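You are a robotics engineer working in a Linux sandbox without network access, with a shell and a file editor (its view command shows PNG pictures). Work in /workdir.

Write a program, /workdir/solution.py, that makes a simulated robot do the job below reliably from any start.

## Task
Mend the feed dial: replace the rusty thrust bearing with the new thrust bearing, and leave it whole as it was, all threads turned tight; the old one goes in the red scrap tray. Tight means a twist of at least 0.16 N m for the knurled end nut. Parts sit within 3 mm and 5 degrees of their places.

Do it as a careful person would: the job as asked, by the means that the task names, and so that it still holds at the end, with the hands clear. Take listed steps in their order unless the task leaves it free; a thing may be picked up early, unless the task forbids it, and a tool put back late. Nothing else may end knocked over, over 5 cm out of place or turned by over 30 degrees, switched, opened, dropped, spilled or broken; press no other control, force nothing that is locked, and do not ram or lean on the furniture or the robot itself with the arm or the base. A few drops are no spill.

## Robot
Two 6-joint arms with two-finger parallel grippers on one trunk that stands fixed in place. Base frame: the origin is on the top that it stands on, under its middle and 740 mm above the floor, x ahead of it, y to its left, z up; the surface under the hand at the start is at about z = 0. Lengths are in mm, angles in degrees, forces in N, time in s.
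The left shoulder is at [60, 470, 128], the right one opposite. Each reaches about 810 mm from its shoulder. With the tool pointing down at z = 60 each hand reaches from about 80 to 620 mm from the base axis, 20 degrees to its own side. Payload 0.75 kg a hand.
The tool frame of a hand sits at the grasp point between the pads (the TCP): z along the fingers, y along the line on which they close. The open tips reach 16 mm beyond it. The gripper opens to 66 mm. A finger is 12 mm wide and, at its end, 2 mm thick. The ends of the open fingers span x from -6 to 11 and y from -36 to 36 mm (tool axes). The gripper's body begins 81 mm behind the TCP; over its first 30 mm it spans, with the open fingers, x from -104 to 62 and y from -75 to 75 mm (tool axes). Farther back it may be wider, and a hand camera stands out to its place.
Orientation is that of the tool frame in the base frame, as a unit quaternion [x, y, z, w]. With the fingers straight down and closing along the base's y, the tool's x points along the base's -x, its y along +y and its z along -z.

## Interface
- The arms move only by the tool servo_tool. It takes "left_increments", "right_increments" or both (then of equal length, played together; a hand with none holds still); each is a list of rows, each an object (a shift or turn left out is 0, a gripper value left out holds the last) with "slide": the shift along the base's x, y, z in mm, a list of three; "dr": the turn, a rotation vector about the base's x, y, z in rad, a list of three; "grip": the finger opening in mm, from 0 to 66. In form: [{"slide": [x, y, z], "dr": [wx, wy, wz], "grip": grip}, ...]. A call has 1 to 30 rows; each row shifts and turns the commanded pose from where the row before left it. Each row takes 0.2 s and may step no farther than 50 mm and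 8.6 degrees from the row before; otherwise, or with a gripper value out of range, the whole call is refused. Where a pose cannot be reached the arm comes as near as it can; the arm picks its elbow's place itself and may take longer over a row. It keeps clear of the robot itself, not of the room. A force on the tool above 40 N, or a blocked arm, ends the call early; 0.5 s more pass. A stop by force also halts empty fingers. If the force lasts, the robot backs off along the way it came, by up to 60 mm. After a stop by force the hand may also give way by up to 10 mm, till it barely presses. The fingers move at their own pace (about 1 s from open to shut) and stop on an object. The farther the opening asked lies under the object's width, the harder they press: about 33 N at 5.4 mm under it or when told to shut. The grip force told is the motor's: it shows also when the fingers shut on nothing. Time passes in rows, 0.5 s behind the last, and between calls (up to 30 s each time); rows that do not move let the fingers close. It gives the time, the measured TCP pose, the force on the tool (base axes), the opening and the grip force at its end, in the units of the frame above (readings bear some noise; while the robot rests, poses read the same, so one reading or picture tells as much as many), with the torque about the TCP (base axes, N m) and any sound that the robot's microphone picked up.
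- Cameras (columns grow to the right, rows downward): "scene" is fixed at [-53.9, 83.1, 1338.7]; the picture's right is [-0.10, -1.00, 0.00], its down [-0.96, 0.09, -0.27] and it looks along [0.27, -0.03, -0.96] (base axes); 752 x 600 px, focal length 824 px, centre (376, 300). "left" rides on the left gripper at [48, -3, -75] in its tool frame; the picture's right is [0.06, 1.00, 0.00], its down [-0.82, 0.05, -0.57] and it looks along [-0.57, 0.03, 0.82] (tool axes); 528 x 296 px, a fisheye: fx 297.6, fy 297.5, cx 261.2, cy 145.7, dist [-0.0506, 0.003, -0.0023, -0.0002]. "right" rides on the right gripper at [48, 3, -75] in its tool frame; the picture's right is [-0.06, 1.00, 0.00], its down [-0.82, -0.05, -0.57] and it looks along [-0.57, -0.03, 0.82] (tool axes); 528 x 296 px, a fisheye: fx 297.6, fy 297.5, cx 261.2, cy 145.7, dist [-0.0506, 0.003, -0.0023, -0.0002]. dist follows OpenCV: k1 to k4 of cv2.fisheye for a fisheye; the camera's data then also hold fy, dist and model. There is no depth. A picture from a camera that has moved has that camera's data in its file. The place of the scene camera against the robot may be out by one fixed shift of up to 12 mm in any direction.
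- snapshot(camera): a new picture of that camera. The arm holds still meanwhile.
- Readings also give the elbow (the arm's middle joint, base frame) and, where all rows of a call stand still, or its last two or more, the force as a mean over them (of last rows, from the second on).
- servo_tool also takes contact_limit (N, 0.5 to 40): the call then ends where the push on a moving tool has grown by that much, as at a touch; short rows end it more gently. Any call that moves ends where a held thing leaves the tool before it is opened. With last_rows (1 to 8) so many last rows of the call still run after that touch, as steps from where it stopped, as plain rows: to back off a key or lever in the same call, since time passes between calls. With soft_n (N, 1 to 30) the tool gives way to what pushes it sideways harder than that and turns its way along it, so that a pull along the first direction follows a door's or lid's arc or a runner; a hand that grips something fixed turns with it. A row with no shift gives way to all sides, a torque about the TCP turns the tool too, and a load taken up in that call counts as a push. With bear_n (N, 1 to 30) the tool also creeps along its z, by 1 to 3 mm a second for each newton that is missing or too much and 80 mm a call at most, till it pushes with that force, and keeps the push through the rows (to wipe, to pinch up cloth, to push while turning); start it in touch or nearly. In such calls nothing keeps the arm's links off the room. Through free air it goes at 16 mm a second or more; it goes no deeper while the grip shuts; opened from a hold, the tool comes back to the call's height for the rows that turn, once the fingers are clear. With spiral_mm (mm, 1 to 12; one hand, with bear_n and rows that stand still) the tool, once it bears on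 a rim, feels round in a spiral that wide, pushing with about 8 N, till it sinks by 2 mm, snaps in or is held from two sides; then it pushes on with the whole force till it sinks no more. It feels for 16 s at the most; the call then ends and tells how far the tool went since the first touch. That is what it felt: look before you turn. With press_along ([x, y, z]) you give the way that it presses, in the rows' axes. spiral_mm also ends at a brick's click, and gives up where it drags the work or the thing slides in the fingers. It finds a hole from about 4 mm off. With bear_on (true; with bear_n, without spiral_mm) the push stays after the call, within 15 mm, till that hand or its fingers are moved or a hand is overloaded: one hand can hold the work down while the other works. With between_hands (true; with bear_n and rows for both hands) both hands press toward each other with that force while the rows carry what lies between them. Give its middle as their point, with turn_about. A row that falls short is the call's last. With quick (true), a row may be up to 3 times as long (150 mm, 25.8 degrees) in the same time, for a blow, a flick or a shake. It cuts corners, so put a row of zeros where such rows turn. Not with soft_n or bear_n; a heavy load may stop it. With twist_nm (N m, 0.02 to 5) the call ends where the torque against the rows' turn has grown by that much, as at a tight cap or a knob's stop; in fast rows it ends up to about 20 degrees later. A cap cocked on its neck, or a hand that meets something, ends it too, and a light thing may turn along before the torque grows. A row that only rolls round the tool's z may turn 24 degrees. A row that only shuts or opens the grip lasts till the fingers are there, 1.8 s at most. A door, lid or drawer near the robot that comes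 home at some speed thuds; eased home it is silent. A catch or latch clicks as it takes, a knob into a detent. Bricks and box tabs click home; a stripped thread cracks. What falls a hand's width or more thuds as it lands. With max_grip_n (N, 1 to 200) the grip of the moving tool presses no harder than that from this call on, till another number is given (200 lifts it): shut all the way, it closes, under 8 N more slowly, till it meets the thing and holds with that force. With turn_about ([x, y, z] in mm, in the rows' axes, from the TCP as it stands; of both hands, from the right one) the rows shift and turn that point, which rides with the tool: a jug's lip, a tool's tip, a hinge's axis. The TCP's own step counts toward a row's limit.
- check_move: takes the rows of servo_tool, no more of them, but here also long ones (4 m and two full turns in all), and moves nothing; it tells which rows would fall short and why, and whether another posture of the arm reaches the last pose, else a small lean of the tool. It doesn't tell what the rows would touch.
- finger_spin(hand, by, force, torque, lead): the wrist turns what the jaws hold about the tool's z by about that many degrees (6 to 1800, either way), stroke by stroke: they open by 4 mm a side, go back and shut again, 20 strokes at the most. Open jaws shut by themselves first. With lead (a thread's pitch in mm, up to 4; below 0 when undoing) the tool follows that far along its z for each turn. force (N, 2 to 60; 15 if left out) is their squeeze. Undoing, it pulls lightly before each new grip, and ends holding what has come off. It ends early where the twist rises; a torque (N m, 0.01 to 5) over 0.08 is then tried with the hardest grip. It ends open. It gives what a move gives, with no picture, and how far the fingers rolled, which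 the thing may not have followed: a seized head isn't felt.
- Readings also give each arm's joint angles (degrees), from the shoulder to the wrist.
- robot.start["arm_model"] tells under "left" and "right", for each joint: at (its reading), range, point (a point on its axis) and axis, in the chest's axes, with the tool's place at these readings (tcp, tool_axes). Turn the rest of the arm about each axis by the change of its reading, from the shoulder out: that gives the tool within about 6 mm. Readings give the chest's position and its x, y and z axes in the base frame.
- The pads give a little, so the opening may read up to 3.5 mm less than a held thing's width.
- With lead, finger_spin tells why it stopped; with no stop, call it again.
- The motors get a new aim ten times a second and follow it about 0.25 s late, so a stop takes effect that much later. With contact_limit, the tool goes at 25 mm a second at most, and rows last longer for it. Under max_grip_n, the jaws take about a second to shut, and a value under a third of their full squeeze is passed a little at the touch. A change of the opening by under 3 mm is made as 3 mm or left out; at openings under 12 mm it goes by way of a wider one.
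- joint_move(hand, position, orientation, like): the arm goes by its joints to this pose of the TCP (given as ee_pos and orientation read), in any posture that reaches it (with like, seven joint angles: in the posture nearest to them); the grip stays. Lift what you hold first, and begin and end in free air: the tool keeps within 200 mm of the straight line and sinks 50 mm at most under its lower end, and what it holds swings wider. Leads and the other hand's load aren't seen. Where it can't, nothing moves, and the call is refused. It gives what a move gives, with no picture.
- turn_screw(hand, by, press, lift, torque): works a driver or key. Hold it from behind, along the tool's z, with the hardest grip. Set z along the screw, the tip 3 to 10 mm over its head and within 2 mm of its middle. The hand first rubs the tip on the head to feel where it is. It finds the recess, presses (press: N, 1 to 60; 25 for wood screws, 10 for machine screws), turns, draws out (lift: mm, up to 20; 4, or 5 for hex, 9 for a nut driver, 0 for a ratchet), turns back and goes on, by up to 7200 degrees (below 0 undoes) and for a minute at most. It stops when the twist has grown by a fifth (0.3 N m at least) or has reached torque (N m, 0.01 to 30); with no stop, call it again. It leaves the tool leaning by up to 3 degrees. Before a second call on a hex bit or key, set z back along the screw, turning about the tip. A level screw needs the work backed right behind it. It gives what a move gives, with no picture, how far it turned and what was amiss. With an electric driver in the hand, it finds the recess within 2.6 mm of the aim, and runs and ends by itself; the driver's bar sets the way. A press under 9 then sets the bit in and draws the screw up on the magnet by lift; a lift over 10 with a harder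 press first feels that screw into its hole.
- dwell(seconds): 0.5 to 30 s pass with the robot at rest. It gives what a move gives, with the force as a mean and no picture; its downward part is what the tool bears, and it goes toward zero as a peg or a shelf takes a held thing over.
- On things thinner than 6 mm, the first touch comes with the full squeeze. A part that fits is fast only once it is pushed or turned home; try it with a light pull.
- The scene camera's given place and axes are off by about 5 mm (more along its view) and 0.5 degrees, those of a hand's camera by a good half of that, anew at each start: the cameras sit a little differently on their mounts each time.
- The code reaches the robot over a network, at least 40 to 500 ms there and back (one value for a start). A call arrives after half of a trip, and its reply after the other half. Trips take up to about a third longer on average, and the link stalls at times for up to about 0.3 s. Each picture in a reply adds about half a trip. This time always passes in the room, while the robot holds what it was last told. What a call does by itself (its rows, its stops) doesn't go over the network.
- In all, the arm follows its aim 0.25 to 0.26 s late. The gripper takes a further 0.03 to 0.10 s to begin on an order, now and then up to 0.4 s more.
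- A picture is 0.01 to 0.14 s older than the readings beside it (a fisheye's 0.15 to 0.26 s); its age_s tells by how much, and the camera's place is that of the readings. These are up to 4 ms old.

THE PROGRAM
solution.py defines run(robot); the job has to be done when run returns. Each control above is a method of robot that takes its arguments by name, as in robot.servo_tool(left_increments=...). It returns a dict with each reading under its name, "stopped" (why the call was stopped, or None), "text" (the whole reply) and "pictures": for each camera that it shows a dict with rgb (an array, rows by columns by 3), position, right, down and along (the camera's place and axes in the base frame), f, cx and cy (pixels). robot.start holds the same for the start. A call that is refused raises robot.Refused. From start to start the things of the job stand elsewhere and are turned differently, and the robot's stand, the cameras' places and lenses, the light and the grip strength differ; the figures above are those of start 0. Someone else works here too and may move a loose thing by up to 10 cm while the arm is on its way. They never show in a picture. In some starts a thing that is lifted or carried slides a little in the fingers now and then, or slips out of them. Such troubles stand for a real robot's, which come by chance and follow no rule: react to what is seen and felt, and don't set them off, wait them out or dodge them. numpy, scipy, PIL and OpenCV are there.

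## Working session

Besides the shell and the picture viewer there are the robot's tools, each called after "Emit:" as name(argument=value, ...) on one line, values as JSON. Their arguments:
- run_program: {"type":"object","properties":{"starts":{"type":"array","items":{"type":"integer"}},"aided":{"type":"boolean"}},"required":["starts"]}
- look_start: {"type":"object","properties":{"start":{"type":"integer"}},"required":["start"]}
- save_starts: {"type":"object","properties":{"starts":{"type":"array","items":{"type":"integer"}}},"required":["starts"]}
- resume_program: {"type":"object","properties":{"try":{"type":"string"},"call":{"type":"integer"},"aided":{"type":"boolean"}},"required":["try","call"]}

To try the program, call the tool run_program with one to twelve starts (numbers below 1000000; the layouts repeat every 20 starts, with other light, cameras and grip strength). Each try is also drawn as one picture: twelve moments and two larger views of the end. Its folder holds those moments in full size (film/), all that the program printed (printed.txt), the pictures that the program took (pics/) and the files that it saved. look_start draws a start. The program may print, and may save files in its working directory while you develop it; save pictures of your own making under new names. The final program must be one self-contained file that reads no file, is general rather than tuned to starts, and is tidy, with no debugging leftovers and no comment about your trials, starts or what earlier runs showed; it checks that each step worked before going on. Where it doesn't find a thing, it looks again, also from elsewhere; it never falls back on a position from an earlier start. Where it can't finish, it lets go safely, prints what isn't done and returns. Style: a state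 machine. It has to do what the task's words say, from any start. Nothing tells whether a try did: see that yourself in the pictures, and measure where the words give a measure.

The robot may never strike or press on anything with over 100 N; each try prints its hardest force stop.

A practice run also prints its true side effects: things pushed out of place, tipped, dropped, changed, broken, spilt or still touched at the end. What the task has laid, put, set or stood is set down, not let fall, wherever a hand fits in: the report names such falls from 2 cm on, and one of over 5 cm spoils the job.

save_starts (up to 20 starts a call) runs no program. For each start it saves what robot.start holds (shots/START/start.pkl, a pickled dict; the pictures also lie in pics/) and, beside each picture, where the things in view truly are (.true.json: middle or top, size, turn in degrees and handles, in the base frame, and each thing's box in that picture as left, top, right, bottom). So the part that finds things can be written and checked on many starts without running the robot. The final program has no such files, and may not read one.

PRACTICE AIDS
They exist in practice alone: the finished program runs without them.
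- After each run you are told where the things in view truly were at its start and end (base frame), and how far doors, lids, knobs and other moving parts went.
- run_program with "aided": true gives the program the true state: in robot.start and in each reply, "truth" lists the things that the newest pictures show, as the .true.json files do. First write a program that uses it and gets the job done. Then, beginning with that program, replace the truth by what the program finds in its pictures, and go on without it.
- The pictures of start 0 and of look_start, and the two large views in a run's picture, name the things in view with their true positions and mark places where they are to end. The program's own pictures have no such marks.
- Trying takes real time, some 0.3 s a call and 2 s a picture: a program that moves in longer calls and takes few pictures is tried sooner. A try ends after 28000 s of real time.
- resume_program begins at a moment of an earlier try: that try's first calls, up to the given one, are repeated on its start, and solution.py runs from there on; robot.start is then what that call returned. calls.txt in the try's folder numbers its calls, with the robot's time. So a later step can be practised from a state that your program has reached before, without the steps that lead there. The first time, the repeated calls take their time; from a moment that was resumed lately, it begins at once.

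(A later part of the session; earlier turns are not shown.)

View /workdir/pics/a.png

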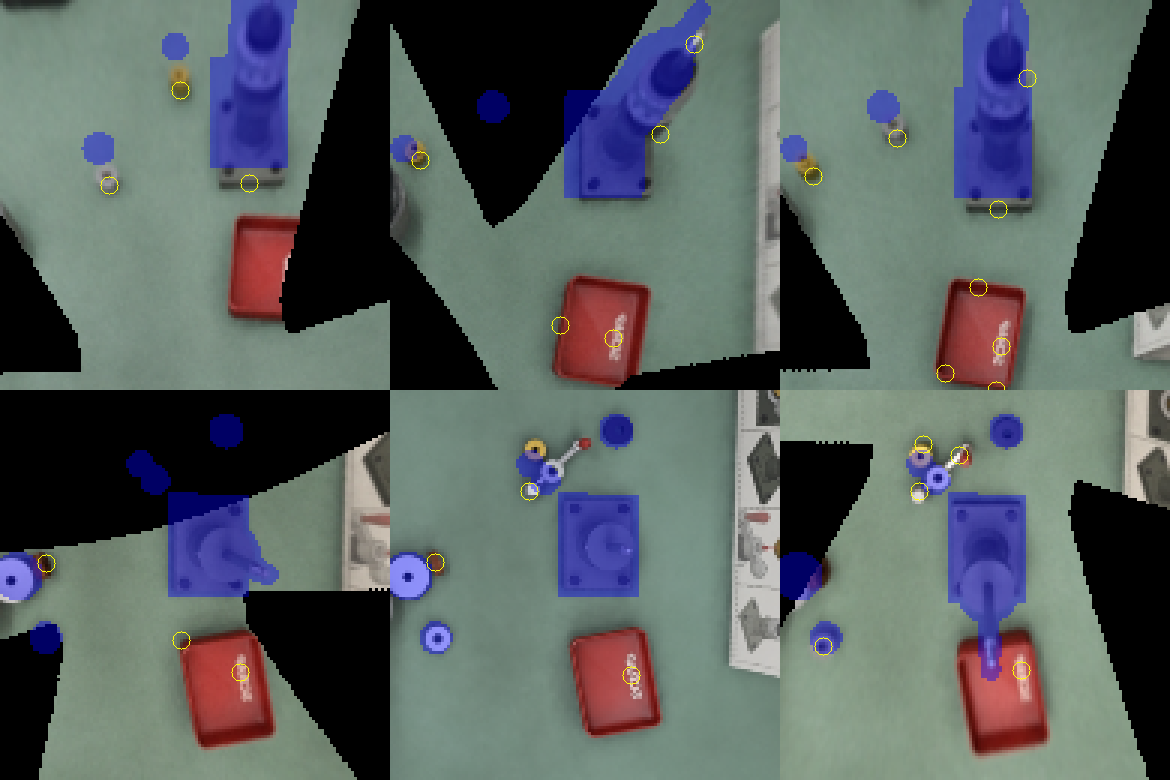

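```bash
cd /workdir && cat dev/t64.py dev/drop.py dev/stub.sh dev/harness.py; cat src/70_table.py; ls runs | tail -40; df -h /workdir | tail -1
```

```text
import sys; sys.path.insert(0,'/workdir/dev')
from harness import *
ims=[]
for run,c in (('042_start302',204),('042_start307',213),('042_start307',219),('042_start304',319),('042_start304',356),('042_start304',365)):
    job=load(run,c-1); b=job.bench; d=data(run,c)
    if d['side']=='scene': pic=b.belief.scene_picture(d); cal='scene'
    else: a=relook(job,d); a.width=66; pic=a.look(); cal=a.calibrated
    t=b.table; im=pic.top_view(t.places,0.)[0]*pic.top_view(t.places,0.)[1][...,None]; occ=b.occupied(pic); im[occ]=im[occ]*.6+(0,0,100)
    im=cv2.resize(im.clip(0,255).astype(np.uint8)[40:170,40:170],None,fx=3,fy=3,interpolation=cv2.INTER_NEAREST)
    for p in t.specks(pic,occ,3*b.lost[0].span+15):
        u=((p[:2,3]-t.places[0,0])/4-40+.5)*3; cv2.circle(im,(int(u[0]),int(u[1])),9,(255,255,0),1)
    print(run,c,d['side'],cal); ims.append(im)
sheet(ims,3)
"""dev only: let each part fall once on its way from the spindle"""
import harness
from harness import *
def go(robot,**k):
    rng=np.random.default_rng(); done=set(); play=Arm.play
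    def p(a,rows,**s):
        way=np.cumsum([r.get('slide',[0,0,0])[:2] for r in rows],0)
        if a.load and a.load not in done and norm(way[-1])>60 and apart(a.pose,a.belief.dial)<40:
            done.add(a.load)
            if a.load.name!='end nut' or rng.random()<.6:
                i=int(np.argmax(norm(way,axis=1)>rng.uniform(10,60)))+1; rows=[dict(r) for r in rows[:i+2]]; rows[min(i,len(rows)-1)]['grip']=min(66,a.width+12)
                T('   DROP',a.load.name,'row',i)
        return play(a,rows,**s)
    Arm.play=p
    def stop(j,s):
        return j.bench.old.where is Where.TRAY and s.name=='PICK_UP' or any(n>4 and st.name not in('CHOOSE',) and (n>7 or st.name=='RECOVER') for (st,_),n in j.visits.items())
    harness.go(robot,stop=stop,**k)
#!/bin/bash
# stub.sh [RUN CALL]
cat > /workdir/solution.py <<E
import sys; sys.path.insert(0,'/workdir/dev')
import harness
def run(robot):
    harness.go(robot${1:+,'$1',$2}${3:+,$3})
E
"""dev only: tracing, pickling for resume"""
import sys,time; sys.path.insert(0,'/workdir/dev')
import lib
from lib import *
D=lambda g:np.r_[g[:3],np.degrees(g[3:])]
def notes(r): return [t for t in r['text'].split('\n') if t.strip() and not t.startswith(('left_','right_','chest','clock')) and 'allow a turn' not in t and 'stops so far' not in t]
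class Rec:
    def __init__(s,robot,n=0): s.r=robot; s.start=robot.start; s.Refused=robot.Refused; s.n=n; s.last=robot.start; s.truth=robot.start.get('truth',[]); s.out=open('trace.txt','w')
    def __getattr__(s,n):
        f=getattr(s.r,n)
        def g(**k):
            r=f(**k); s.n+=1; s.last={**s.last,**r}
            if n=='snapshot': s.truth=r.get('truth',[])
            elif notes(r) or r['stopped']: T('   note',r['stopped'],[x[:160] for x in notes(r)])
            return r
        return g
R=None
def T(*a): print(f'#{R.n}',*a,file=R.out,flush=True)
class P(pickle.Pickler):
    def persistent_id(s,o): return 'robot' if isinstance(o,Rec) else None
class U(pickle.Unpickler):
    def persistent_load(s,p): return R
def near(a):
    L=R.last; return ''
def tr(name):
    key={'rusty bearing':'rusty','new bearing':'new thr','drum':'drum','lock ring':'lock ring','crank':'crank','end nut':'end nut'}[name]
    for t in R.truth:
        if key in t['name'] and 'centre' in t: return (t['centre'],t['yaw'],t['tilt'])
def wrapm(cls,name,after):
    f=getattr(cls,name)
    def g(self,*a,**k):
        r=f(self,*a,**k); after(self,r,*a,**k); return r
    setattr(cls,name,g)
def hook():
    SH={id(v):k for k,v in vars(lib).items() if isinstance(v,Shape)}
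    def learn(b,r,s): T('   learn share %.2f n %d'%(s.share,s.count),'innov',D(s.doubt@s.weight))
    wrapm(Belief,'learn',learn)
    wrapm(Belief,'loosen',lambda b,r,side:T('   loosen',side,sys._getframe(2).f_code.co_name))
    def sight(b,s,pic,shape,guess,*a,**k):
        if s.share<.55 and sys._getframe(2).f_code.co_name!='<genexpr>' and pic.dist is not None and 'find_' not in sys._getframe(2).f_code.co_qualname+sys._getframe(3).f_code.co_qualname and 'sight_part' not in sys._getframe(2).f_code.co_qualname: T('   POOR',SH.get(id(shape),'whole'),'%.2f n %d'%(s.share,s.count),D(s.doubt@s.weight))
    wrapm(Belief,'sight',sight)
    def ml(a,r,p):
        q=a.pose@a.load.in_hand; T('   load',a.load.name,'in hand',a.load.in_hand[:3,3],'tilt',np.degrees(a.load.in_hand[:2,2]),'at',q[:3,3],'yaw %.1f'%yaw_of(q),'true',tr(a.load.name))
    wrapm(Arm,'measure_load',ml)
    def play(a,r,rows,**k):
        s=np.sum([x.get('slide',[0,0,0]) for x in rows],0); d=np.degrees(np.sum([x.get('dr',[0,0,0]) for x in rows],0)); L=R.last
        T(' ',a.side[0],sys._getframe(2).f_code.co_name,sys._getframe(3).f_code.co_name,len(rows),s.round(1),'rz %.0f'%d[2],'->',a.pose[:3,3].round(1),'yaw %.0f lean %.1f'%(a.yaw,lean_of(a.pose)),'F',L[a.side+'_force'],'tw %.2f w %.1f'%(-L[a.side+'_wrist_torque'][2],a.width),k or '')
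    wrapm(Arm,'play',play)
    wrapm(Bench,'sight_on_dial',lambda b,r,p,part,*a,**k:T('   on dial',part.name,r,'z %.1f yaw %.1f'%(part.on_dial[2,3],yaw_of(part.on_dial)),tr(part.name)))
    wrapm(Bench,'sight_on_table',lambda b,r,p,part,*a:T('   on table',part.name,r,'pitch',part.pitch,part.on_table[:3,3],'%.1f'%yaw_of(part.on_table),tr(part.name)))
    wrapm(Bench,'leads',lambda b,r,p,part:T('   leads',part.name,sorted((round(l.doubt),l.pose[:2,3].round().tolist()) for l in r)[:3],tr(part.name)))
    wrapm(Bench,'find_close',lambda b,r,p,part:T('   close',part.name,r,part.where.name,'pitch',part.pitch,part.on_table[:3,3],'%.0f'%yaw_of(part.on_table),tr(part.name)))
    wrapm(Bench,'sight_tray',lambda b,r,p:T('   tray',r,b.tray[:2,3] if r else '',[t.get('top') for t in R.truth if 'tray' in t['name']]))
    wrapm(Bench,'sight_part',lambda b,r,p,part,*a,**k:r is None and 'find_' not in sys._getframe(2).f_code.co_name and 'at_rest' not in sys._getframe(2).f_code.co_name and T('   POOR',part.name))
    wrapm(Bench,'calibrate',lambda b,r,a:T('   calibrated',a.side,'dial',b.belief['dial'],tr('end nut')))
    def rs(b,r,a): np.save(f'scale_{R.n:04d}.npy',sum(r)); T('   scale views',len(r),tr('drum'))
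    wrapm(Bench,'read_scale',rs)
    def un(p,r,pic,pose):
        import copy; q=copy.copy(pic); q.rgb=pic.rgb.astype(np.uint8); q.smooth=None; pickle.dump((q,pose,tr('drum')),open(f'view_{R.n:04d}.pkl','wb'))
    wrapm(Part,'unrolled',un)
    tb=lib.turn_between
    def tb2(a,b):
        r=tb(a,b); T('   turn_between %.1f %.2f'%r,tr('drum')); return r
    lib.turn_between=tb2
    enter=Job.enter
    def e(job,state):
        if state is not State.CHOOSE:
            T('====',state.name,job.part and job.part.name,'t',R.last['clock'])
            with open(f'job_{R.n:04d}.pkl','wb') as f: P(f).dump((job,state))
            if job.stop and job.stop(job,state): return State.DONE
        try: return enter(job,state)
        except Exception as x: T('!!!!',repr(x)); raise
    Job.enter=e; Job.stop=None
for c in list(vars(lib).values()):
    if isinstance(c,type) and c.__module__=='builtins' and c.__name__ in vars(lib): c.__module__='lib'
def go(robot,run=None,call=0,stop=None,first=None):
    global R
    R=Rec(robot,call); hook(); Job.stop=staticmethod(stop) if stop else None
    if run is None: job,state=Job(R),State.SURVEY
    else:
        job,state=U(open(f'/workdir/runs/{run}/job_{call:04d}.pkl','rb')).load(); upgrade(job)
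    if first: state=first(job) or State.CHOOSE
    t=time.process_time(); job.run(state); print('calls',R.n,'clock',R.last['clock'],'cpu %.0f'%(time.process_time()-t))
    return job
def load(run,call=None):
    fs=sorted(glob.glob(f'/workdir/runs/{run}/job_*.pkl')); f=[x for x in fs if call is None or int(x[-8:-4])<=call][-1]
    return U(open(f,'rb')).load()[0]
def data(run,call):
    snaps=[int(l.split()[0]) for l in open(f'/workdir/runs/{run}/calls.txt') if 'snapshot' in l]
    fs=[f for f in sorted(glob.glob(f'/workdir/runs/{run}/pics/*.png'),key=lambda f:int(f.split('/')[-1].split('_')[0])) if '/000_' not in f]
    f=fs[snaps.index(call)+len(fs)-len(snaps)]; d=json.load(open(f[:-3]+'json')); d['rgb']=cv2.imread(f)[...,::-1].copy(); d['side']=f.split('_')[-1][:-4]; return d
class Replay:
    def __init__(s,d): s.d=d
    def snapshot(s,camera): return {'pictures':{camera:s.d}}
def relook(job,d):
    a=[a for a in job.bench.arms if a.side==d['side']][0]; a.robot=Replay(d); p=Picture(d)
    a.angles=a.chain.solve(p.told@inverse(a.told_mount)); return a
def calls(run,pat): return [int(l.split()[0][1:]) for l in open(f'/workdir/runs/{run}/trace.txt') if pat in l]
def upgrade(job):
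    """old pickles -> present classes"""
    b=job.bench; r=R
    class Fake: pass
    import lib
    A=lib.Arm; lib.Arm=lambda *a:None
    fresh=Bench(None); lib.Arm=A
    for p,q in zip(b.parts,fresh.parts):
        keep={k:v for k,v in vars(p).items() if k in ('seat','where','on_dial','on_table','in_hand','gripped','floor','pitch','identified','false_leads','left_at')}
        p.__dict__.clear(); p.__dict__.update(vars(q)); p.__dict__.update(keep)
        if 'left_at' not in keep and p.in_hand is not None: p.left_at=p.on_table
    for a in b.arms: a.__dict__.setdefault('mount_share',1.0); a.__dict__.setdefault('mishaps',0)
    job.__dict__.setdefault('inspected',True); job.__dict__.setdefault('scale',[]); job.__dict__.setdefault('aligned',False)
    return job
_load=load
def load(run,call=None): return upgrade(_load(run,call))


# ---------------------------------------------------------------------------
# The table: where it is bare, how high things stand on it, and the tray
# ---------------------------------------------------------------------------
class Table:
    MIDDLE = np.array([320.0, 0.0])
    CELL = 4.0
    POST = Shape(solids=[(0, 0, 45, 0, 60), (0, 0, 32, 0, 600)])

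    def __init__(self):
        self.places = self.MIDDLE + square_grid(440, self.CELL)
        self.free = np.zeros(self.places.shape[:2], bool)

    def within(self, middle, radius):
        return norm(self.places - middle[:2], axis=2) <= radius

    def inside(self, pose, half_sides):
        return np.all(abs((self.places - pose[:2, 3]) @ pose[:2, :2]) <= half_sides, axis=2)

    def bare(self, picture):
        """The cells in which a picture shows the table's green, and all that it shows."""
        colours, shown = picture.top_view(self.places, 0.0)
        redness = tint(colours)[..., 0]
        green = shown & (redness < -0.06) & (colours.sum(2) > 120)
        if green.sum() < 100:
            return np.zeros_like(shown), shown
        usual = np.median(colours[green & (redness < np.percentile(redness[green], 10) + 0.07)], axis=0)
        like = (norm(tint(colours) - tint(usual), axis=2) < 0.08) & (colours.sum(2) > 0.35 * usual.sum())
        return shown & like, shown

    def add(self, picture):
        bare = self.bare(picture)[0].astype(np.uint8)
        self.free |= cv2.morphologyEx(cv2.medianBlur(bare, 3), cv2.MORPH_OPEN, np.ones((3, 3))) > 0

    def specks(self, picture, known, largest):
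        """Poses of the small things that a picture shows with bare table, tray or known cells all round."""
        ground = known | self.bare(picture)[0] | is_red(picture.top_view(self.places, 0.0)[0])
        _, _, sizes, middles = cv2.connectedComponentsWithStats((~ground).astype(np.uint8))
        small = (sizes[:, 4] * self.CELL ** 2 > 200) & (sizes[:, 2:4].max(1) * self.CELL < largest)
        places, eye = self.places[0, 0] + self.CELL * middles[small], picture.pose[:3, 3]
        return [upright((*(place + (eye[:2] - place) * 10 / eye[2]), 0)) for place in places]

    def clearance(self, blocked):
        return self.CELL * cv2.distanceTransform((~blocked).astype(np.uint8), cv2.DIST_L2, 5)

    def relief(self, things):
        """Heights from (cells, height) of known things; all else may rise steeply from its rim."""
        known, heights = self.free.copy(), np.zeros(self.free.shape, np.float32)
        for cells, height in things:
            known |= cells
            heights = np.maximum(heights, cells * np.float32(height))
        return np.maximum(heights, np.minimum(2.75 * self.clearance(known), 270))

    def columns(self, shape, pose):
        """The cells under each solid of a shape, with its height there."""
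        lying = abs(pose[2, 2]) < 0.7
        return [(self.within(end, radius + 2), end[2] + radius * lying) for x, y, radius, foot, top in shape.solids
                for end in carry(pose, [(x, y, foot), (x, y, top)])]

    def crowding(self, heights):
        """A measure of how near some points come to the things on the table."""
        layers = []
        for margin, weight in ((4, 10.0), (12, 1.0), (24, 0.1)):
            size = 2 * int(margin / self.CELL) + 1
            kernel = cv2.getStructuringElement(cv2.MORPH_ELLIPSE, (size, size))
            layers.append((cv2.dilate(heights + np.float32(margin) * (heights > 0), kernel), weight))

        def measure(points):
            columns, rows = np.clip(np.rint((points[:, :2] - self.places[0, 0]) / self.CELL),
                                    0, len(heights) - 1).astype(int).T
            return sum(weight * np.sum(np.maximum(points[:, 2], 0) < layer[rows, columns]) for layer, weight in layers)
        return measure


def find_tray(picture):
    """The pose of a red rectangle of the tray's size, or None."""
    cell = 2.0
    places = Table.MIDDLE + square_grid(440, cell)
    colours, shown = picture.top_view(places, 0.7 * TRAY_RIM)
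    red = cv2.morphologyEx((is_red(colours) & shown).astype(np.uint8), cv2.MORPH_OPEN, np.ones((3, 3)))
    for contour in cv2.findContours(red, cv2.RETR_EXTERNAL, cv2.CHAIN_APPROX_SIMPLE)[0]:
        middle, sides, yaw = cv2.minAreaRect(contour)
        if np.all(abs(cell * np.sort(sides)[::-1] - TRAY_SIDES) < 18):
            return upright((*(places[0, 0] + cell * np.array(middle)), 0), yaw + 90 * (sides[0] < sides[1]))
    return None
037_start309
038_start310
038_start311
038_start312
038_start313
038_start316
038_start318
039_start314
039_start315
039_start317
039_start319
039_start320
039_start321
039_start322
039_start323
039_start324
039_start325
039_start326
039_start327
040_start107
040_start124
040_start129
040_start300
040_start301
040_start303
040_start306
040_start308
040_start313
040_start317
040_start320
040_start325
041_start306
042_start302
042_start304
042_start305
042_start307
042_start310
042_start311
042_start315
042_start319
/dev/vda        252G  5.5G   76G   7% /
```

```bash
cd /workdir && cat src/00_head.py src/10_math.py src/20_picture.py src/30_shapes.py
```

```text
"""Replaces the thrust bearing of the feed dial.

The dial is taken apart from the top (nut, crank, lock ring, drum, bearing), the rusty
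bearing goes into the scrap tray, and the stack is built up again on the new one. The
hands' true poses come from fitting known shapes to the pictures of their cameras.
"""
from collections import Counter, namedtuple
from contextlib import suppress
from enum import Enum, auto
from itertools import islice

import cv2
import numpy as np
from numpy.linalg import norm
from scipy.ndimage import gaussian_filter1d
from scipy.spatial.transform import Rotation

# ---------------------------------------------------------------------------
# Frames (4 x 4 matrices, mm)
# ---------------------------------------------------------------------------
EY, EZ = np.eye(3)[1:]


def frame(place=(0, 0, 0), axes=None):
    pose = np.eye(4)
    pose[:3, 3] = place
    if axes is not None:
        pose[:3, :3] = axes
    return pose


def rotation(vector):
    return cv2.Rodrigues(np.asarray(vector, float))[0]


def turn_of(axes):
    """The rotation vector of a rotation matrix."""
    return Rotation.from_matrix(axes[:3, :3]).as_rotvec()


def upright(place, yaw=0.0):
    return frame(place, rotation(EZ * np.radians(yaw)))


def pitched(degrees):
    return frame(axes=rotation(EY * np.radians(degrees)))


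def inverse(pose):
    return frame(-pose[:3, :3].T @ pose[:3, 3], pose[:3, :3].T)


def carry(pose, points):
    return np.asarray(points, float) @ pose[:3, :3].T + pose[:3, 3]


def nudged(pose, twist):
    """The pose shifted, and turned about its own origin, in the outer frame's axes."""
    return frame(pose[:3, 3] + twist[:3], rotation(twist[3:]) @ pose[:3, :3])


def shifted(pose, shift):
    return frame(pose[:3, 3] + shift, pose[:3, :3])


def gap(goal, pose):
    """The twist that nudges pose onto goal."""
    return np.r_[goal[:3, 3] - pose[:3, 3], turn_of(goal[:3, :3] @ pose[:3, :3].T)]


def apart(pose, other):
    """The level distance between two poses."""
    return norm(pose[:2, 3] - other[:2, 3])


def unlike(pose, other):
    """How far two poses differ, turns counting as at 40 mm from the origin."""
    return norm(gap(pose, other) * (1, 1, 1, 40, 40, 40))


def yaw_of(pose):
    return np.degrees(np.arctan2(-pose[0, 1], pose[1, 1]))


def lean_of(pose):
    return np.degrees(np.arccos(min(1.0, abs(pose[2, 2]))))


def wrap(angle, period=360.0):
    return (angle + period / 2) % period - period / 2


def unit(vectors):
    return vectors / np.maximum(norm(vectors, axis=-1, keepdims=True), 1e-9)


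def circle(count):
    angles = np.linspace(0, 2 * np.pi, count, endpoint=False)
    return np.c_[np.cos(angles), np.sin(angles), 0 * angles]


def spread(shifts, turns):
    """Covariance of a twist from deviations in mm and degrees, one for all axes or one each."""
    return np.diag(np.r_[np.ones(3) * shifts, np.ones(3) * np.radians(turns)] ** 2)


def lever(arm):
    """Maps a twist about one point to the same motion about the point `arm` away."""
    matrix = np.eye(6)
    matrix[:3, 3:] = np.cross(np.eye(3), arm).T
    return matrix


# ---------------------------------------------------------------------------
# Pictures, and fitting the outline of a known shape to their edges
# ---------------------------------------------------------------------------
class Picture:
    """One camera picture. `pose` is the best knowledge of where the camera was."""

    def __init__(self, data):
        self.rgb = data["rgb"].astype(np.float32)
        self.size = np.array(self.rgb.shape[1::-1])
        self.focal = np.array([data["f"], data.get("fy", data["f"])])
        self.centre = np.array([data["cx"], data["cy"]])
        self.dist = data["dist"] if data.get("model") == "fisheye" else None
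        axes = np.array([data["right"], data["down"], data["along"]]).T
        self.told = frame(data["position"], Rotation.from_matrix(axes).as_matrix())
        self.pose = self.told
        self.side = self.slopes = None
        self.hidden = np.zeros(self.rgb.shape[:2], np.uint8)
        self.smooth = cv2.GaussianBlur(self.rgb, (0, 0), 0.7)

    def _bend(self, angle):
        return angle * np.polyval([*self.dist[::-1], 1], angle ** 2)

    def lens(self, points):
        """Pixels of points given in the camera's frame."""
        side, depth = points[..., :2], points[..., 2:]
        if self.dist is None:
            return self.centre + self.focal * side / np.maximum(depth, 1.0)
        angle = np.arctan2(norm(side, axis=-1, keepdims=True), depth)
        return self.centre + self.focal * unit(side) * self._bend(np.minimum(angle, 1.45))

    def project(self, points):
        return self.lens(carry(inverse(self.pose), points))

    def rays(self, pixels):
        """Directions of pixels in the base frame."""
        side = (np.asarray(pixels, float) - self.centre) / self.focal
        bent = norm(side, axis=-1, keepdims=True)
        angle = np.arctan(bent) if self.dist is None else bent
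        for _ in range(0 if self.dist is None else 8):
            angle = angle + bent - self._bend(angle)
        rays = np.concatenate([unit(side) * np.sin(angle), np.cos(angle)], -1)
        return rays @ self.pose[:3, :3].T

    def shows(self, pixels, margin=2):
        inside = np.all((pixels >= margin) & (pixels <= self.size - 1 - margin), axis=-1)
        cells = np.clip(np.rint(pixels), 0, self.size - 1).astype(int)
        return inside & (self.hidden[cells[..., 1], cells[..., 0]] == 0)

    def sample(self, pixels, image=None):
        image = self.smooth if image is None else image
        flat = np.asarray(pixels, np.float32).reshape(-1, 2)
        count = len(flat)
        grid = np.resize(flat, (count // 1024 + 1, 1024, 2))
        values = cv2.remap(image, grid, None, cv2.INTER_LINEAR, borderMode=cv2.BORDER_REPLICATE)
        return values.reshape(-1, *image.shape[2:])[:count].reshape(pixels.shape[:-1] + image.shape[2:])

    def hide(self, corners):
        """Blank out a convex body, with a small margin."""
        points = np.linspace(*np.broadcast_arrays(corners[:, None], corners[None]), 6)
        hull = cv2.convexHull(np.rint(self.project(points.reshape(-1, 3))).astype(np.int32))
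        cv2.fillConvexPoly(self.hidden, hull, 1)
        cv2.polylines(self.hidden, [hull], True, 1, 4)

    def top_view(self, places, height):
        """The picture as it lies on a level plane, and where it shows that plane."""
        pixels = self.project(np.dstack([places, np.full(places.shape[:2], height)]))
        return self.sample(pixels), self.shows(pixels)


def grain(image, shown, blur):
    """Direction of the edges as a doubled angle, of length near 1 on clear ones."""
    along_u = cv2.Sobel(image, cv2.CV_32F, 1, 0, scale=1 / 8)
    along_v = cv2.Sobel(image, cv2.CV_32F, 0, 1, scale=1 / 8)
    uu, vv, uv = ((a * b).sum(2) for a, b in ((along_u, along_u), (along_v, along_v), (along_u, along_v)))
    field = np.dstack([uu - vv, 2 * uv]) / (uu + vv + 30.0)[..., None]
    return cv2.GaussianBlur(field * shown[..., None], (0, 0), blur)


def doubled(normals):
    return np.c_[normals[:, 0] ** 2 - normals[:, 1] ** 2, 2 * normals[:, 0] * normals[:, 1]]


class Shape:
    """Edges and solids of a rigid thing in its own frame.

    rings (x, y, z, radius) are level circles; walls (x, y, radius, foot, top) are
    upright cylinders that show an outline; lines (from, to, facing) are straight
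    edges, seen only from the side they face, or from all sides if that is zero;
    solids (x, y, radius, foot, top) are cylinders that hide what lies behind them.
    """

    def __init__(self, rings=(), walls=(), lines=(), solids=()):
        self.rings, self.walls, self.lines, self.solids = map(list, (rings, walls, lines, solids))

    def __add__(self, other):
        return Shape(self.rings + other.rings, self.walls + other.walls,
                     self.lines + other.lines, self.solids + other.solids)

    def at(self, pose):
        """The same shape, carried to an upright pose."""
        def moved(cylinders):
            return [(*carry(pose, (x, y, 0))[:2], radius, foot + pose[2, 3], top + pose[2, 3])
                    for x, y, radius, foot, top in cylinders]
        return Shape([(*carry(pose, ring[:3]), ring[3]) for ring in self.rings], moved(self.walls),
                     [(*carry(pose, line[:2]), pose[:3, :3] @ line[2]) for line in self.lines],
                     moved(self.solids))

    def edges(self, eye, pitch):
        """Points along all edges as seen from eye, with their directions."""
        points, tangents = [np.zeros((0, 3))], [np.zeros((0, 3))]
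        lines = [(start, end) for start, end, facing in self.lines if np.dot(eye - start, facing) >= 0]
        for x, y, z, radius in self.rings:
            outward = circle(max(12, int(2 * np.pi * radius / pitch)))
            points.append((x, y, z) + radius * outward)
            tangents.append(np.cross(EZ, outward))
        for x, y, radius, foot, top in self.walls:
            distance = np.hypot(eye[0] - x, eye[1] - y)
            for side in (-1, 1) if distance > 1.15 * radius else ():
                angle = np.arctan2(eye[1] - y, eye[0] - x) + side * np.arccos(radius / distance)
                rim = (x + radius * np.cos(angle), y + radius * np.sin(angle))
                lines.append(((*rim, foot), (*rim, top)))
        for start, end in np.reshape(lines, (-1, 2, 3)):
            count = max(2, int(norm(end - start) / pitch))
            points.append(start + np.outer((np.arange(count) + 0.5) / count, end - start))
            tangents.append(np.tile(unit(end - start), (count, 1)))
        return np.vstack(points), np.vstack(tangents)

    @property
    def extent(self):
        return norm(self.edges(EZ * 1e4, 10)[0][:, :2], axis=1).max()

    def hides(self, points, eye, margin=-0.3):
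        hidden = np.zeros(len(points), bool)
        ray = eye - points
        rise = np.where(abs(ray[:, 2]) < 1e-6, 1e-6, ray[:, 2])
        for x, y, radius, foot, top in self.solids:
            ends = (np.array([[foot - margin], [top + margin]]) - points[:, 2]) / rise
            first, last = np.maximum(ends.min(0), 0), np.minimum(ends.max(0), 1)
            offset = points[:, :2] - (x, y)
            nearest = -(offset * ray[:, :2]).sum(1) / np.maximum((ray[:, :2] ** 2).sum(1), 1e-9)
            passing = offset + np.clip(nearest, first, last)[:, None] * ray[:, :2]
            hidden |= (first < last) & (norm(passing, axis=1) < radius + margin)
        return hidden


def outline(picture, shape, pose, screens=(), step=2.5):
    """The visible edge points of a shape: in its frame, as pixels, and their normals."""
    eye = carry(inverse(pose), picture.pose[:3, 3])
    points, tangents = shape.edges(eye, step * max(norm(eye) - 40, 80) / picture.focal[0])
    seen = ~shape.hides(points, eye)
    for screen, screen_pose in screens:
        into = inverse(screen_pose)
        seen &= ~screen.hides(carry(into @ pose, points), carry(into, picture.pose[:3, 3]), 1.0)
    pixels = picture.project(carry(pose, points))
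    along = unit(picture.project(carry(pose, points + 0.1 * tangents)) - pixels)
    seen &= picture.shows(pixels)
    return points[seen], pixels[seen], (along[:, ::-1] * (1, -1))[seen]


def nearest_edges(picture, pixels, normals, reach):
    """For each pixel, the offset of the best edge along its normal, and its contrast."""
    steps = np.arange(-reach - 1.0, reach + 1.01, 0.5)
    across = pixels[:, None] + steps[:, None] * normals[:, None]
    along = (normals[:, ::-1] * (1, -1))[:, None]
    profile = sum(picture.sample(across + k * along) for k in (-1, 0, 1)) / 3
    slope = norm(profile[:, 2:] - profile[:, :-2], axis=2)
    before, here, after = slope[:, :-2], slope[:, 1:-1], slope[:, 2:]
    merit = np.sqrt(here) * np.exp(-0.5 * (steps[2:-2] / (0.75 * reach)) ** 2)
    merit *= (here >= before) & (here > after)
    rows, best = np.arange(len(pixels)), merit.argmax(1)
    before, here, after = before[rows, best], here[rows, best], after[rows, best]
    fraction = 0.5 * (before - after) / np.minimum(before - 2 * here + after, -1e-6)
    return steps[2:-2][best] + 0.5 * np.clip(fraction, -1, 1), here * (merit[rows, best] > 0)


Fit = namedtuple("Fit", "pose information share count")


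def fit_shape(picture, shape, guess, doubt, screens=(), reaches=(5, 3.5, 2.5, 1.5, 1.5), start=None):
    """Move a shape from a guess of covariance `doubt` onto the picture's edges."""
    pose = guess if start is None else start
    prior = np.linalg.inv(doubt)
    probes = np.diag([0.01] * 3 + [1e-4] * 3)
    for reach in reaches:
        points, pixels, normals = outline(picture, shape, pose, screens)
        if len(points) < 8:
            return Fit(guess, np.zeros((6, 6)), 0.0, 0)
        offsets, contrast = nearest_edges(picture, pixels, normals, reach)
        targets = pixels + offsets[:, None] * normals
        trust = contrast ** 2 / (contrast ** 2 + 25.0) * (contrast > 2.5)
        slopes = np.stack([((picture.project(carry(nudged(pose, probe), points)) - pixels)
                            * normals).sum(1) / probe.sum() for probe in probes], 1)
        for scale in (0.6 * reach, 0.4 * reach, 0.3 * reach):
            misses = ((targets - picture.project(carry(pose, points))) * normals).sum(1)
            weights = trust / (1 + (misses / scale) ** 2) ** 2 / max(scale, 1.0) ** 2
            information = slopes.T @ (weights[:, None] * slopes)
            pull = slopes.T @ (weights * misses) + prior @ gap(guess, pose)
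            pose = nudged(pose, np.linalg.solve(information + prior, pull))
    return Fit(pose, information, float(np.mean(trust * (abs(misses) < 0.9))), len(points))


def match_map(field, pixels, normals, shifts):
    """How well an outline agrees with the picture's grain under each of some shifts."""
    cells = np.rint(pixels + shifts[:, None]).astype(int)
    inside = np.all((cells >= 0) & (cells < field.shape[1::-1]), axis=2)
    cells[~inside] = 0
    return ((field[cells[..., 1], cells[..., 0]] * doubled(normals)).sum(2) * inside).mean(1)


def square_grid(half, step):
    ticks = np.arange(-(half // step), half // step + 1) * step
    return np.stack(np.meshgrid(ticks, ticks), -1)


def best_apart(scores, places, count, spacing):
    """Indices of the highest scores whose places lie at least `spacing` from each other."""
    scores, chosen = np.array(scores, float), []
    while len(chosen) < count and np.isfinite(scores).any():
        chosen.append(int(scores.argmax()))
        scores[norm(places - places[chosen[-1]], axis=1) < spacing] = -np.inf
    return chosen


def seek_shape(picture, shape, guess, doubt, screens=(), tries=4):
    """Like fit_shape, but first looks for the outline all over the range of the doubt."""
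    points, pixels, normals = outline(picture, shape, guess, screens)
    if len(points) < 8:
        return Fit(guess, np.zeros((6, 6)), 0.0, 0)
    middle, eye = carry(guess, points.mean(0)), picture.pose[:3, 3]
    arm = lever(middle - guess[:3, 3])[:3]
    sway = np.sqrt(np.linalg.eigvalsh(arm @ doubt @ arm.T)[-1]) * picture.focal[0] / norm(middle - eye)
    shifts = square_grid(np.clip(2.5 * sway, 4, 60), 2).reshape(-1, 2)
    scores = match_map(grain(picture.smooth, picture.hidden == 0, 2), pixels, normals, shifts)
    fits = []
    for index in best_apart(scores, shifts, tries, 4):
        here, there = picture.rays(picture.project(middle) + np.outer((0, 1), shifts[index]))
        pull = doubt @ arm.T
        gain = pull @ np.linalg.inv(arm @ pull + 1e4 * np.outer(here, here) + 1e-3 * np.eye(3))
        start = nudged(guess, gain @ ((there - here) * norm(middle - eye)))
        fits.append(fit_shape(picture, shape, guess, doubt, screens, (4, 3, 2, 1.5, 1.5), start))
        if sway > 8:
            fits.append(fit_shape(picture, shape, guess, doubt, screens, (8, 6, 4, 3, 2, 1.5, 1.5), start))
    return max(fits, key=lambda fit: fit.share)


def likely_poses(picture, shape, middle, half, yaws, count=5):
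    """Upright poses on a square of the table at which the level edges of a shape agree best with the picture."""
    cell, zenith = 1.5, EZ * 1e4
    places = middle[:2] + square_grid(half, cell)
    points, tangents = shape.edges(zenith, cell)
    seen = (abs(tangents[:, 2]) < 0.7) & ~shape.hides(points, zenith)
    points, normals = points[seen], np.cross(tangents[seen], EZ)
    span = int(norm(points[:, :2], axis=1).max() / cell) + 1
    scores = np.zeros((len(yaws), *places.shape[:2]), np.float32)
    levels = np.rint(points[:, 2] / 4)
    for level in (levels == each for each in np.unique(levels)):
        field = cv2.split(grain(*picture.top_view(places, points[level, 2].mean()), 0.8))
        for score, yaw in zip(scores, yaws):
            turn = upright((0, 0, 0), yaw)
            cells = np.rint(carry(turn, points[level]) / cell).astype(int) + span
            for layer, weights in zip(field, doubled(carry(turn, normals[level])).T):
                kernel = np.zeros((2 * span + 1, 2 * span + 1), np.float32)
                np.add.at(kernel, (cells[:, 1], cells[:, 0]), weights)
                score += cv2.filter2D(layer, -1, kernel, borderType=cv2.BORDER_CONSTANT)
    places, best_yaws = places.reshape(-1, 2), scores.argmax(0).ravel()
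    return [upright((*places[index], 0), yaws[best_yaws[index]])
            for index in best_apart(scores.max(0).ravel(), places, count, 12)]


def tint(colours):
    """Red and blue against green, whatever the brightness."""
    logs = np.log(colours + 12)
    return logs[..., ::2] - logs[..., 1:2]


def is_red(colours):
    return (tint(colours)[..., 0] > 0.35) & (tint(colours)[..., 1] > -0.22)


def is_yellow(colours):
    return tint(colours)[..., 1] < -0.33


def colours_round(picture, pose, radius, height=0.0):
    """The colours that a picture shows on a circle about a pose."""
    pixels = picture.project(carry(pose, radius * circle(32) + height * EZ))
    return picture.sample(pixels)[picture.shows(pixels)]


# ---------------------------------------------------------------------------
# Shapes: the gripper's fingers, the dial and its parts
# ---------------------------------------------------------------------------
CORNERS = np.array([(1, 1), (1, -1), (-1, -1), (-1, 1)])
HEXAGON = circle(6)[:, :2]


def finger_edges(width):
    """The three straight edges that each finger shows its camera, in the tool frame."""
    edges = np.array([[(6.8, 0.0, 15.9), (-0.8, 0.0, 15.9)],
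                      [(-2.4, 0.15, 14.1), (-13.2, 3.1, -16.4)],
                      [(8.45, 3.25, 13.8), (11.9, 10.05, -2.9)]]) + (0, width / 2, 0)
    return Shape(lines=[(*edge, np.zeros(3)) for edge in (*edges, *(edges * (1, -1, 1)))])


def finger_hulls(width):
    hull = np.array([(8, 0, 16), (-1.8, 0, 16), (8, 2.4, 16), (-14.5, 3.4, -20), (12.4, 11, -5),
                     (-25.5, 5, -55), (17.5, 25, -30), (20.5, 70, -50), (-25.5, 70, -62)]) + (0, width / 2, 0)
    return hull, hull * (1, -1, 1)


def hand_underside(width):
    """Points all over the side of the hand that faces the work, in the tool frame."""
    body = square_grid(104, 8).reshape(-1, 2)
    body = body[(body[:, 0] <= 64) & (abs(body[:, 1]) <= 76)]
    camera = (48, 0, -58) + np.vstack([20 * circle(12), 10 * circle(6)])
    finger = np.vstack([np.linspace((x, width / 2 + 2, 16), (3 * x, width / 4 + 58, -55), 12) for x in (-7, 0, 8)])
    return np.vstack([np.c_[body, np.full(len(body), -81)], camera, finger, finger * (1, -1, 1)])


def polygon(corners, height, facing=0):
    """A level, convex outline; its sides show from without (1), within (-1) or anywhere (0)."""
    corners = np.c_[corners, np.full(len(corners), height)]
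    lines = []
    for start, end in zip(corners, np.roll(corners, 1, axis=0)):
        outward = np.cross(end - start, EZ)
        lines.append((start, end, facing * outward * np.sign(outward @ (start - corners.mean(0)))))
    return lines


def disc(radius, height, bevel=0.0):
    return Shape(rings=[(0, 0, 0, radius), (0, 0, height, radius - bevel), (0, 0, height, 6.25), (0, 0, 0, 6.25)],
                 walls=[(0, 0, radius, 1, height - 1)], solids=[(0, 0, radius - 0.4, 0, height - 0.3)])


def bolt(place):
    return polygon(place + 7.5 * HEXAGON, 18.2, -1) + polygon(place + 6.7 * HEXAGON, 12, 1)


BASE = Shape(
    lines=(polygon(CORNERS * (44.2, 60), 12.3, -1) + polygon(CORNERS * (43.9, 58.3), 10.8, 1)
           + polygon(CORNERS * (44.6, 58.9), 0, 1) + [line for at in CORNERS * (32, 47) for line in bolt(at)]),
    walls=[(0, 0, 22.6, 22, 54), (0, 0, 29.7, 63, 69), (0, 0, 5.5, 72, 131), (0, 0, 3.8, 136, 146)],
    rings=[(0, 0, 70, 29.8), (0, 0, 148, 3.1)],
    solids=[(0, 0, 21.5, 12, 62), (0, 0, 29.3, 62, 70), (0, 0, 5.2, 70, 133), (0, 0, 3.4, 133, 147.7)])
BEARING = disc(17.0, 12, 0.3)
DRUM = disc(27.85, 22)
RING = disc(18.6, 12)
CRANK = Shape(
    rings=[(0, 0, 18.9, 14.5), (0, 0, 18.9, 6.25), (0, 0, 0, 14.9), (0, 0, 0, 6.25),
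           (0, 35, 18.4, 8), (0, -50, 54, 4)],
    walls=[(0, 0, 14.8, 1, 18), (0, 35, 11.9, 7, 14), (0, -50, 6.8, 5, 12),
           (0, -50, 4.4, 18, 24), (0, -50, 5.2, 24, 31), (0, -50, 6.1, 31, 38), (0, -50, 7, 38, 48)],
    solids=[(0, 0, 14.3, 0, 18.6), (0, 35, 11.7, 4, 15), (0, 35, 8.5, 15, 18.2), (0, -50, 6.5, 3, 14),
            (0, -50, 4.1, 14, 24), (0, -50, 4.9, 24, 38), (0, -50, 6.7, 38, 52)]
    + [(0, y, 4.5, 4, 14) for y in range(-42, 25, 5)])
NUT = Shape(rings=[(0, 0, 18, 13.4), (0, 0, 18, 4.45), (0, 0, 5, 13.6), (0, 0, 0, 9), (0, 0, 0, 4.45)],
            walls=[(0, 0, 13.7, 6, 17)], solids=[(0, 0, 8.8, 0, 5), (0, 0, 13.2, 5, 17.7)])
PLATE_SIDES, PLATE_TOP = np.array([89.0, 120.0]), 12.0
TRAY_SIDES = np.array([130.0, 100.0])
TRAY_FLOOR, TRAY_RIM = 4.0, 25.0
TRAY = Shape(lines=polygon(CORNERS * (TRAY_SIDES / 2 - 0.5), TRAY_RIM - 0.5))
```

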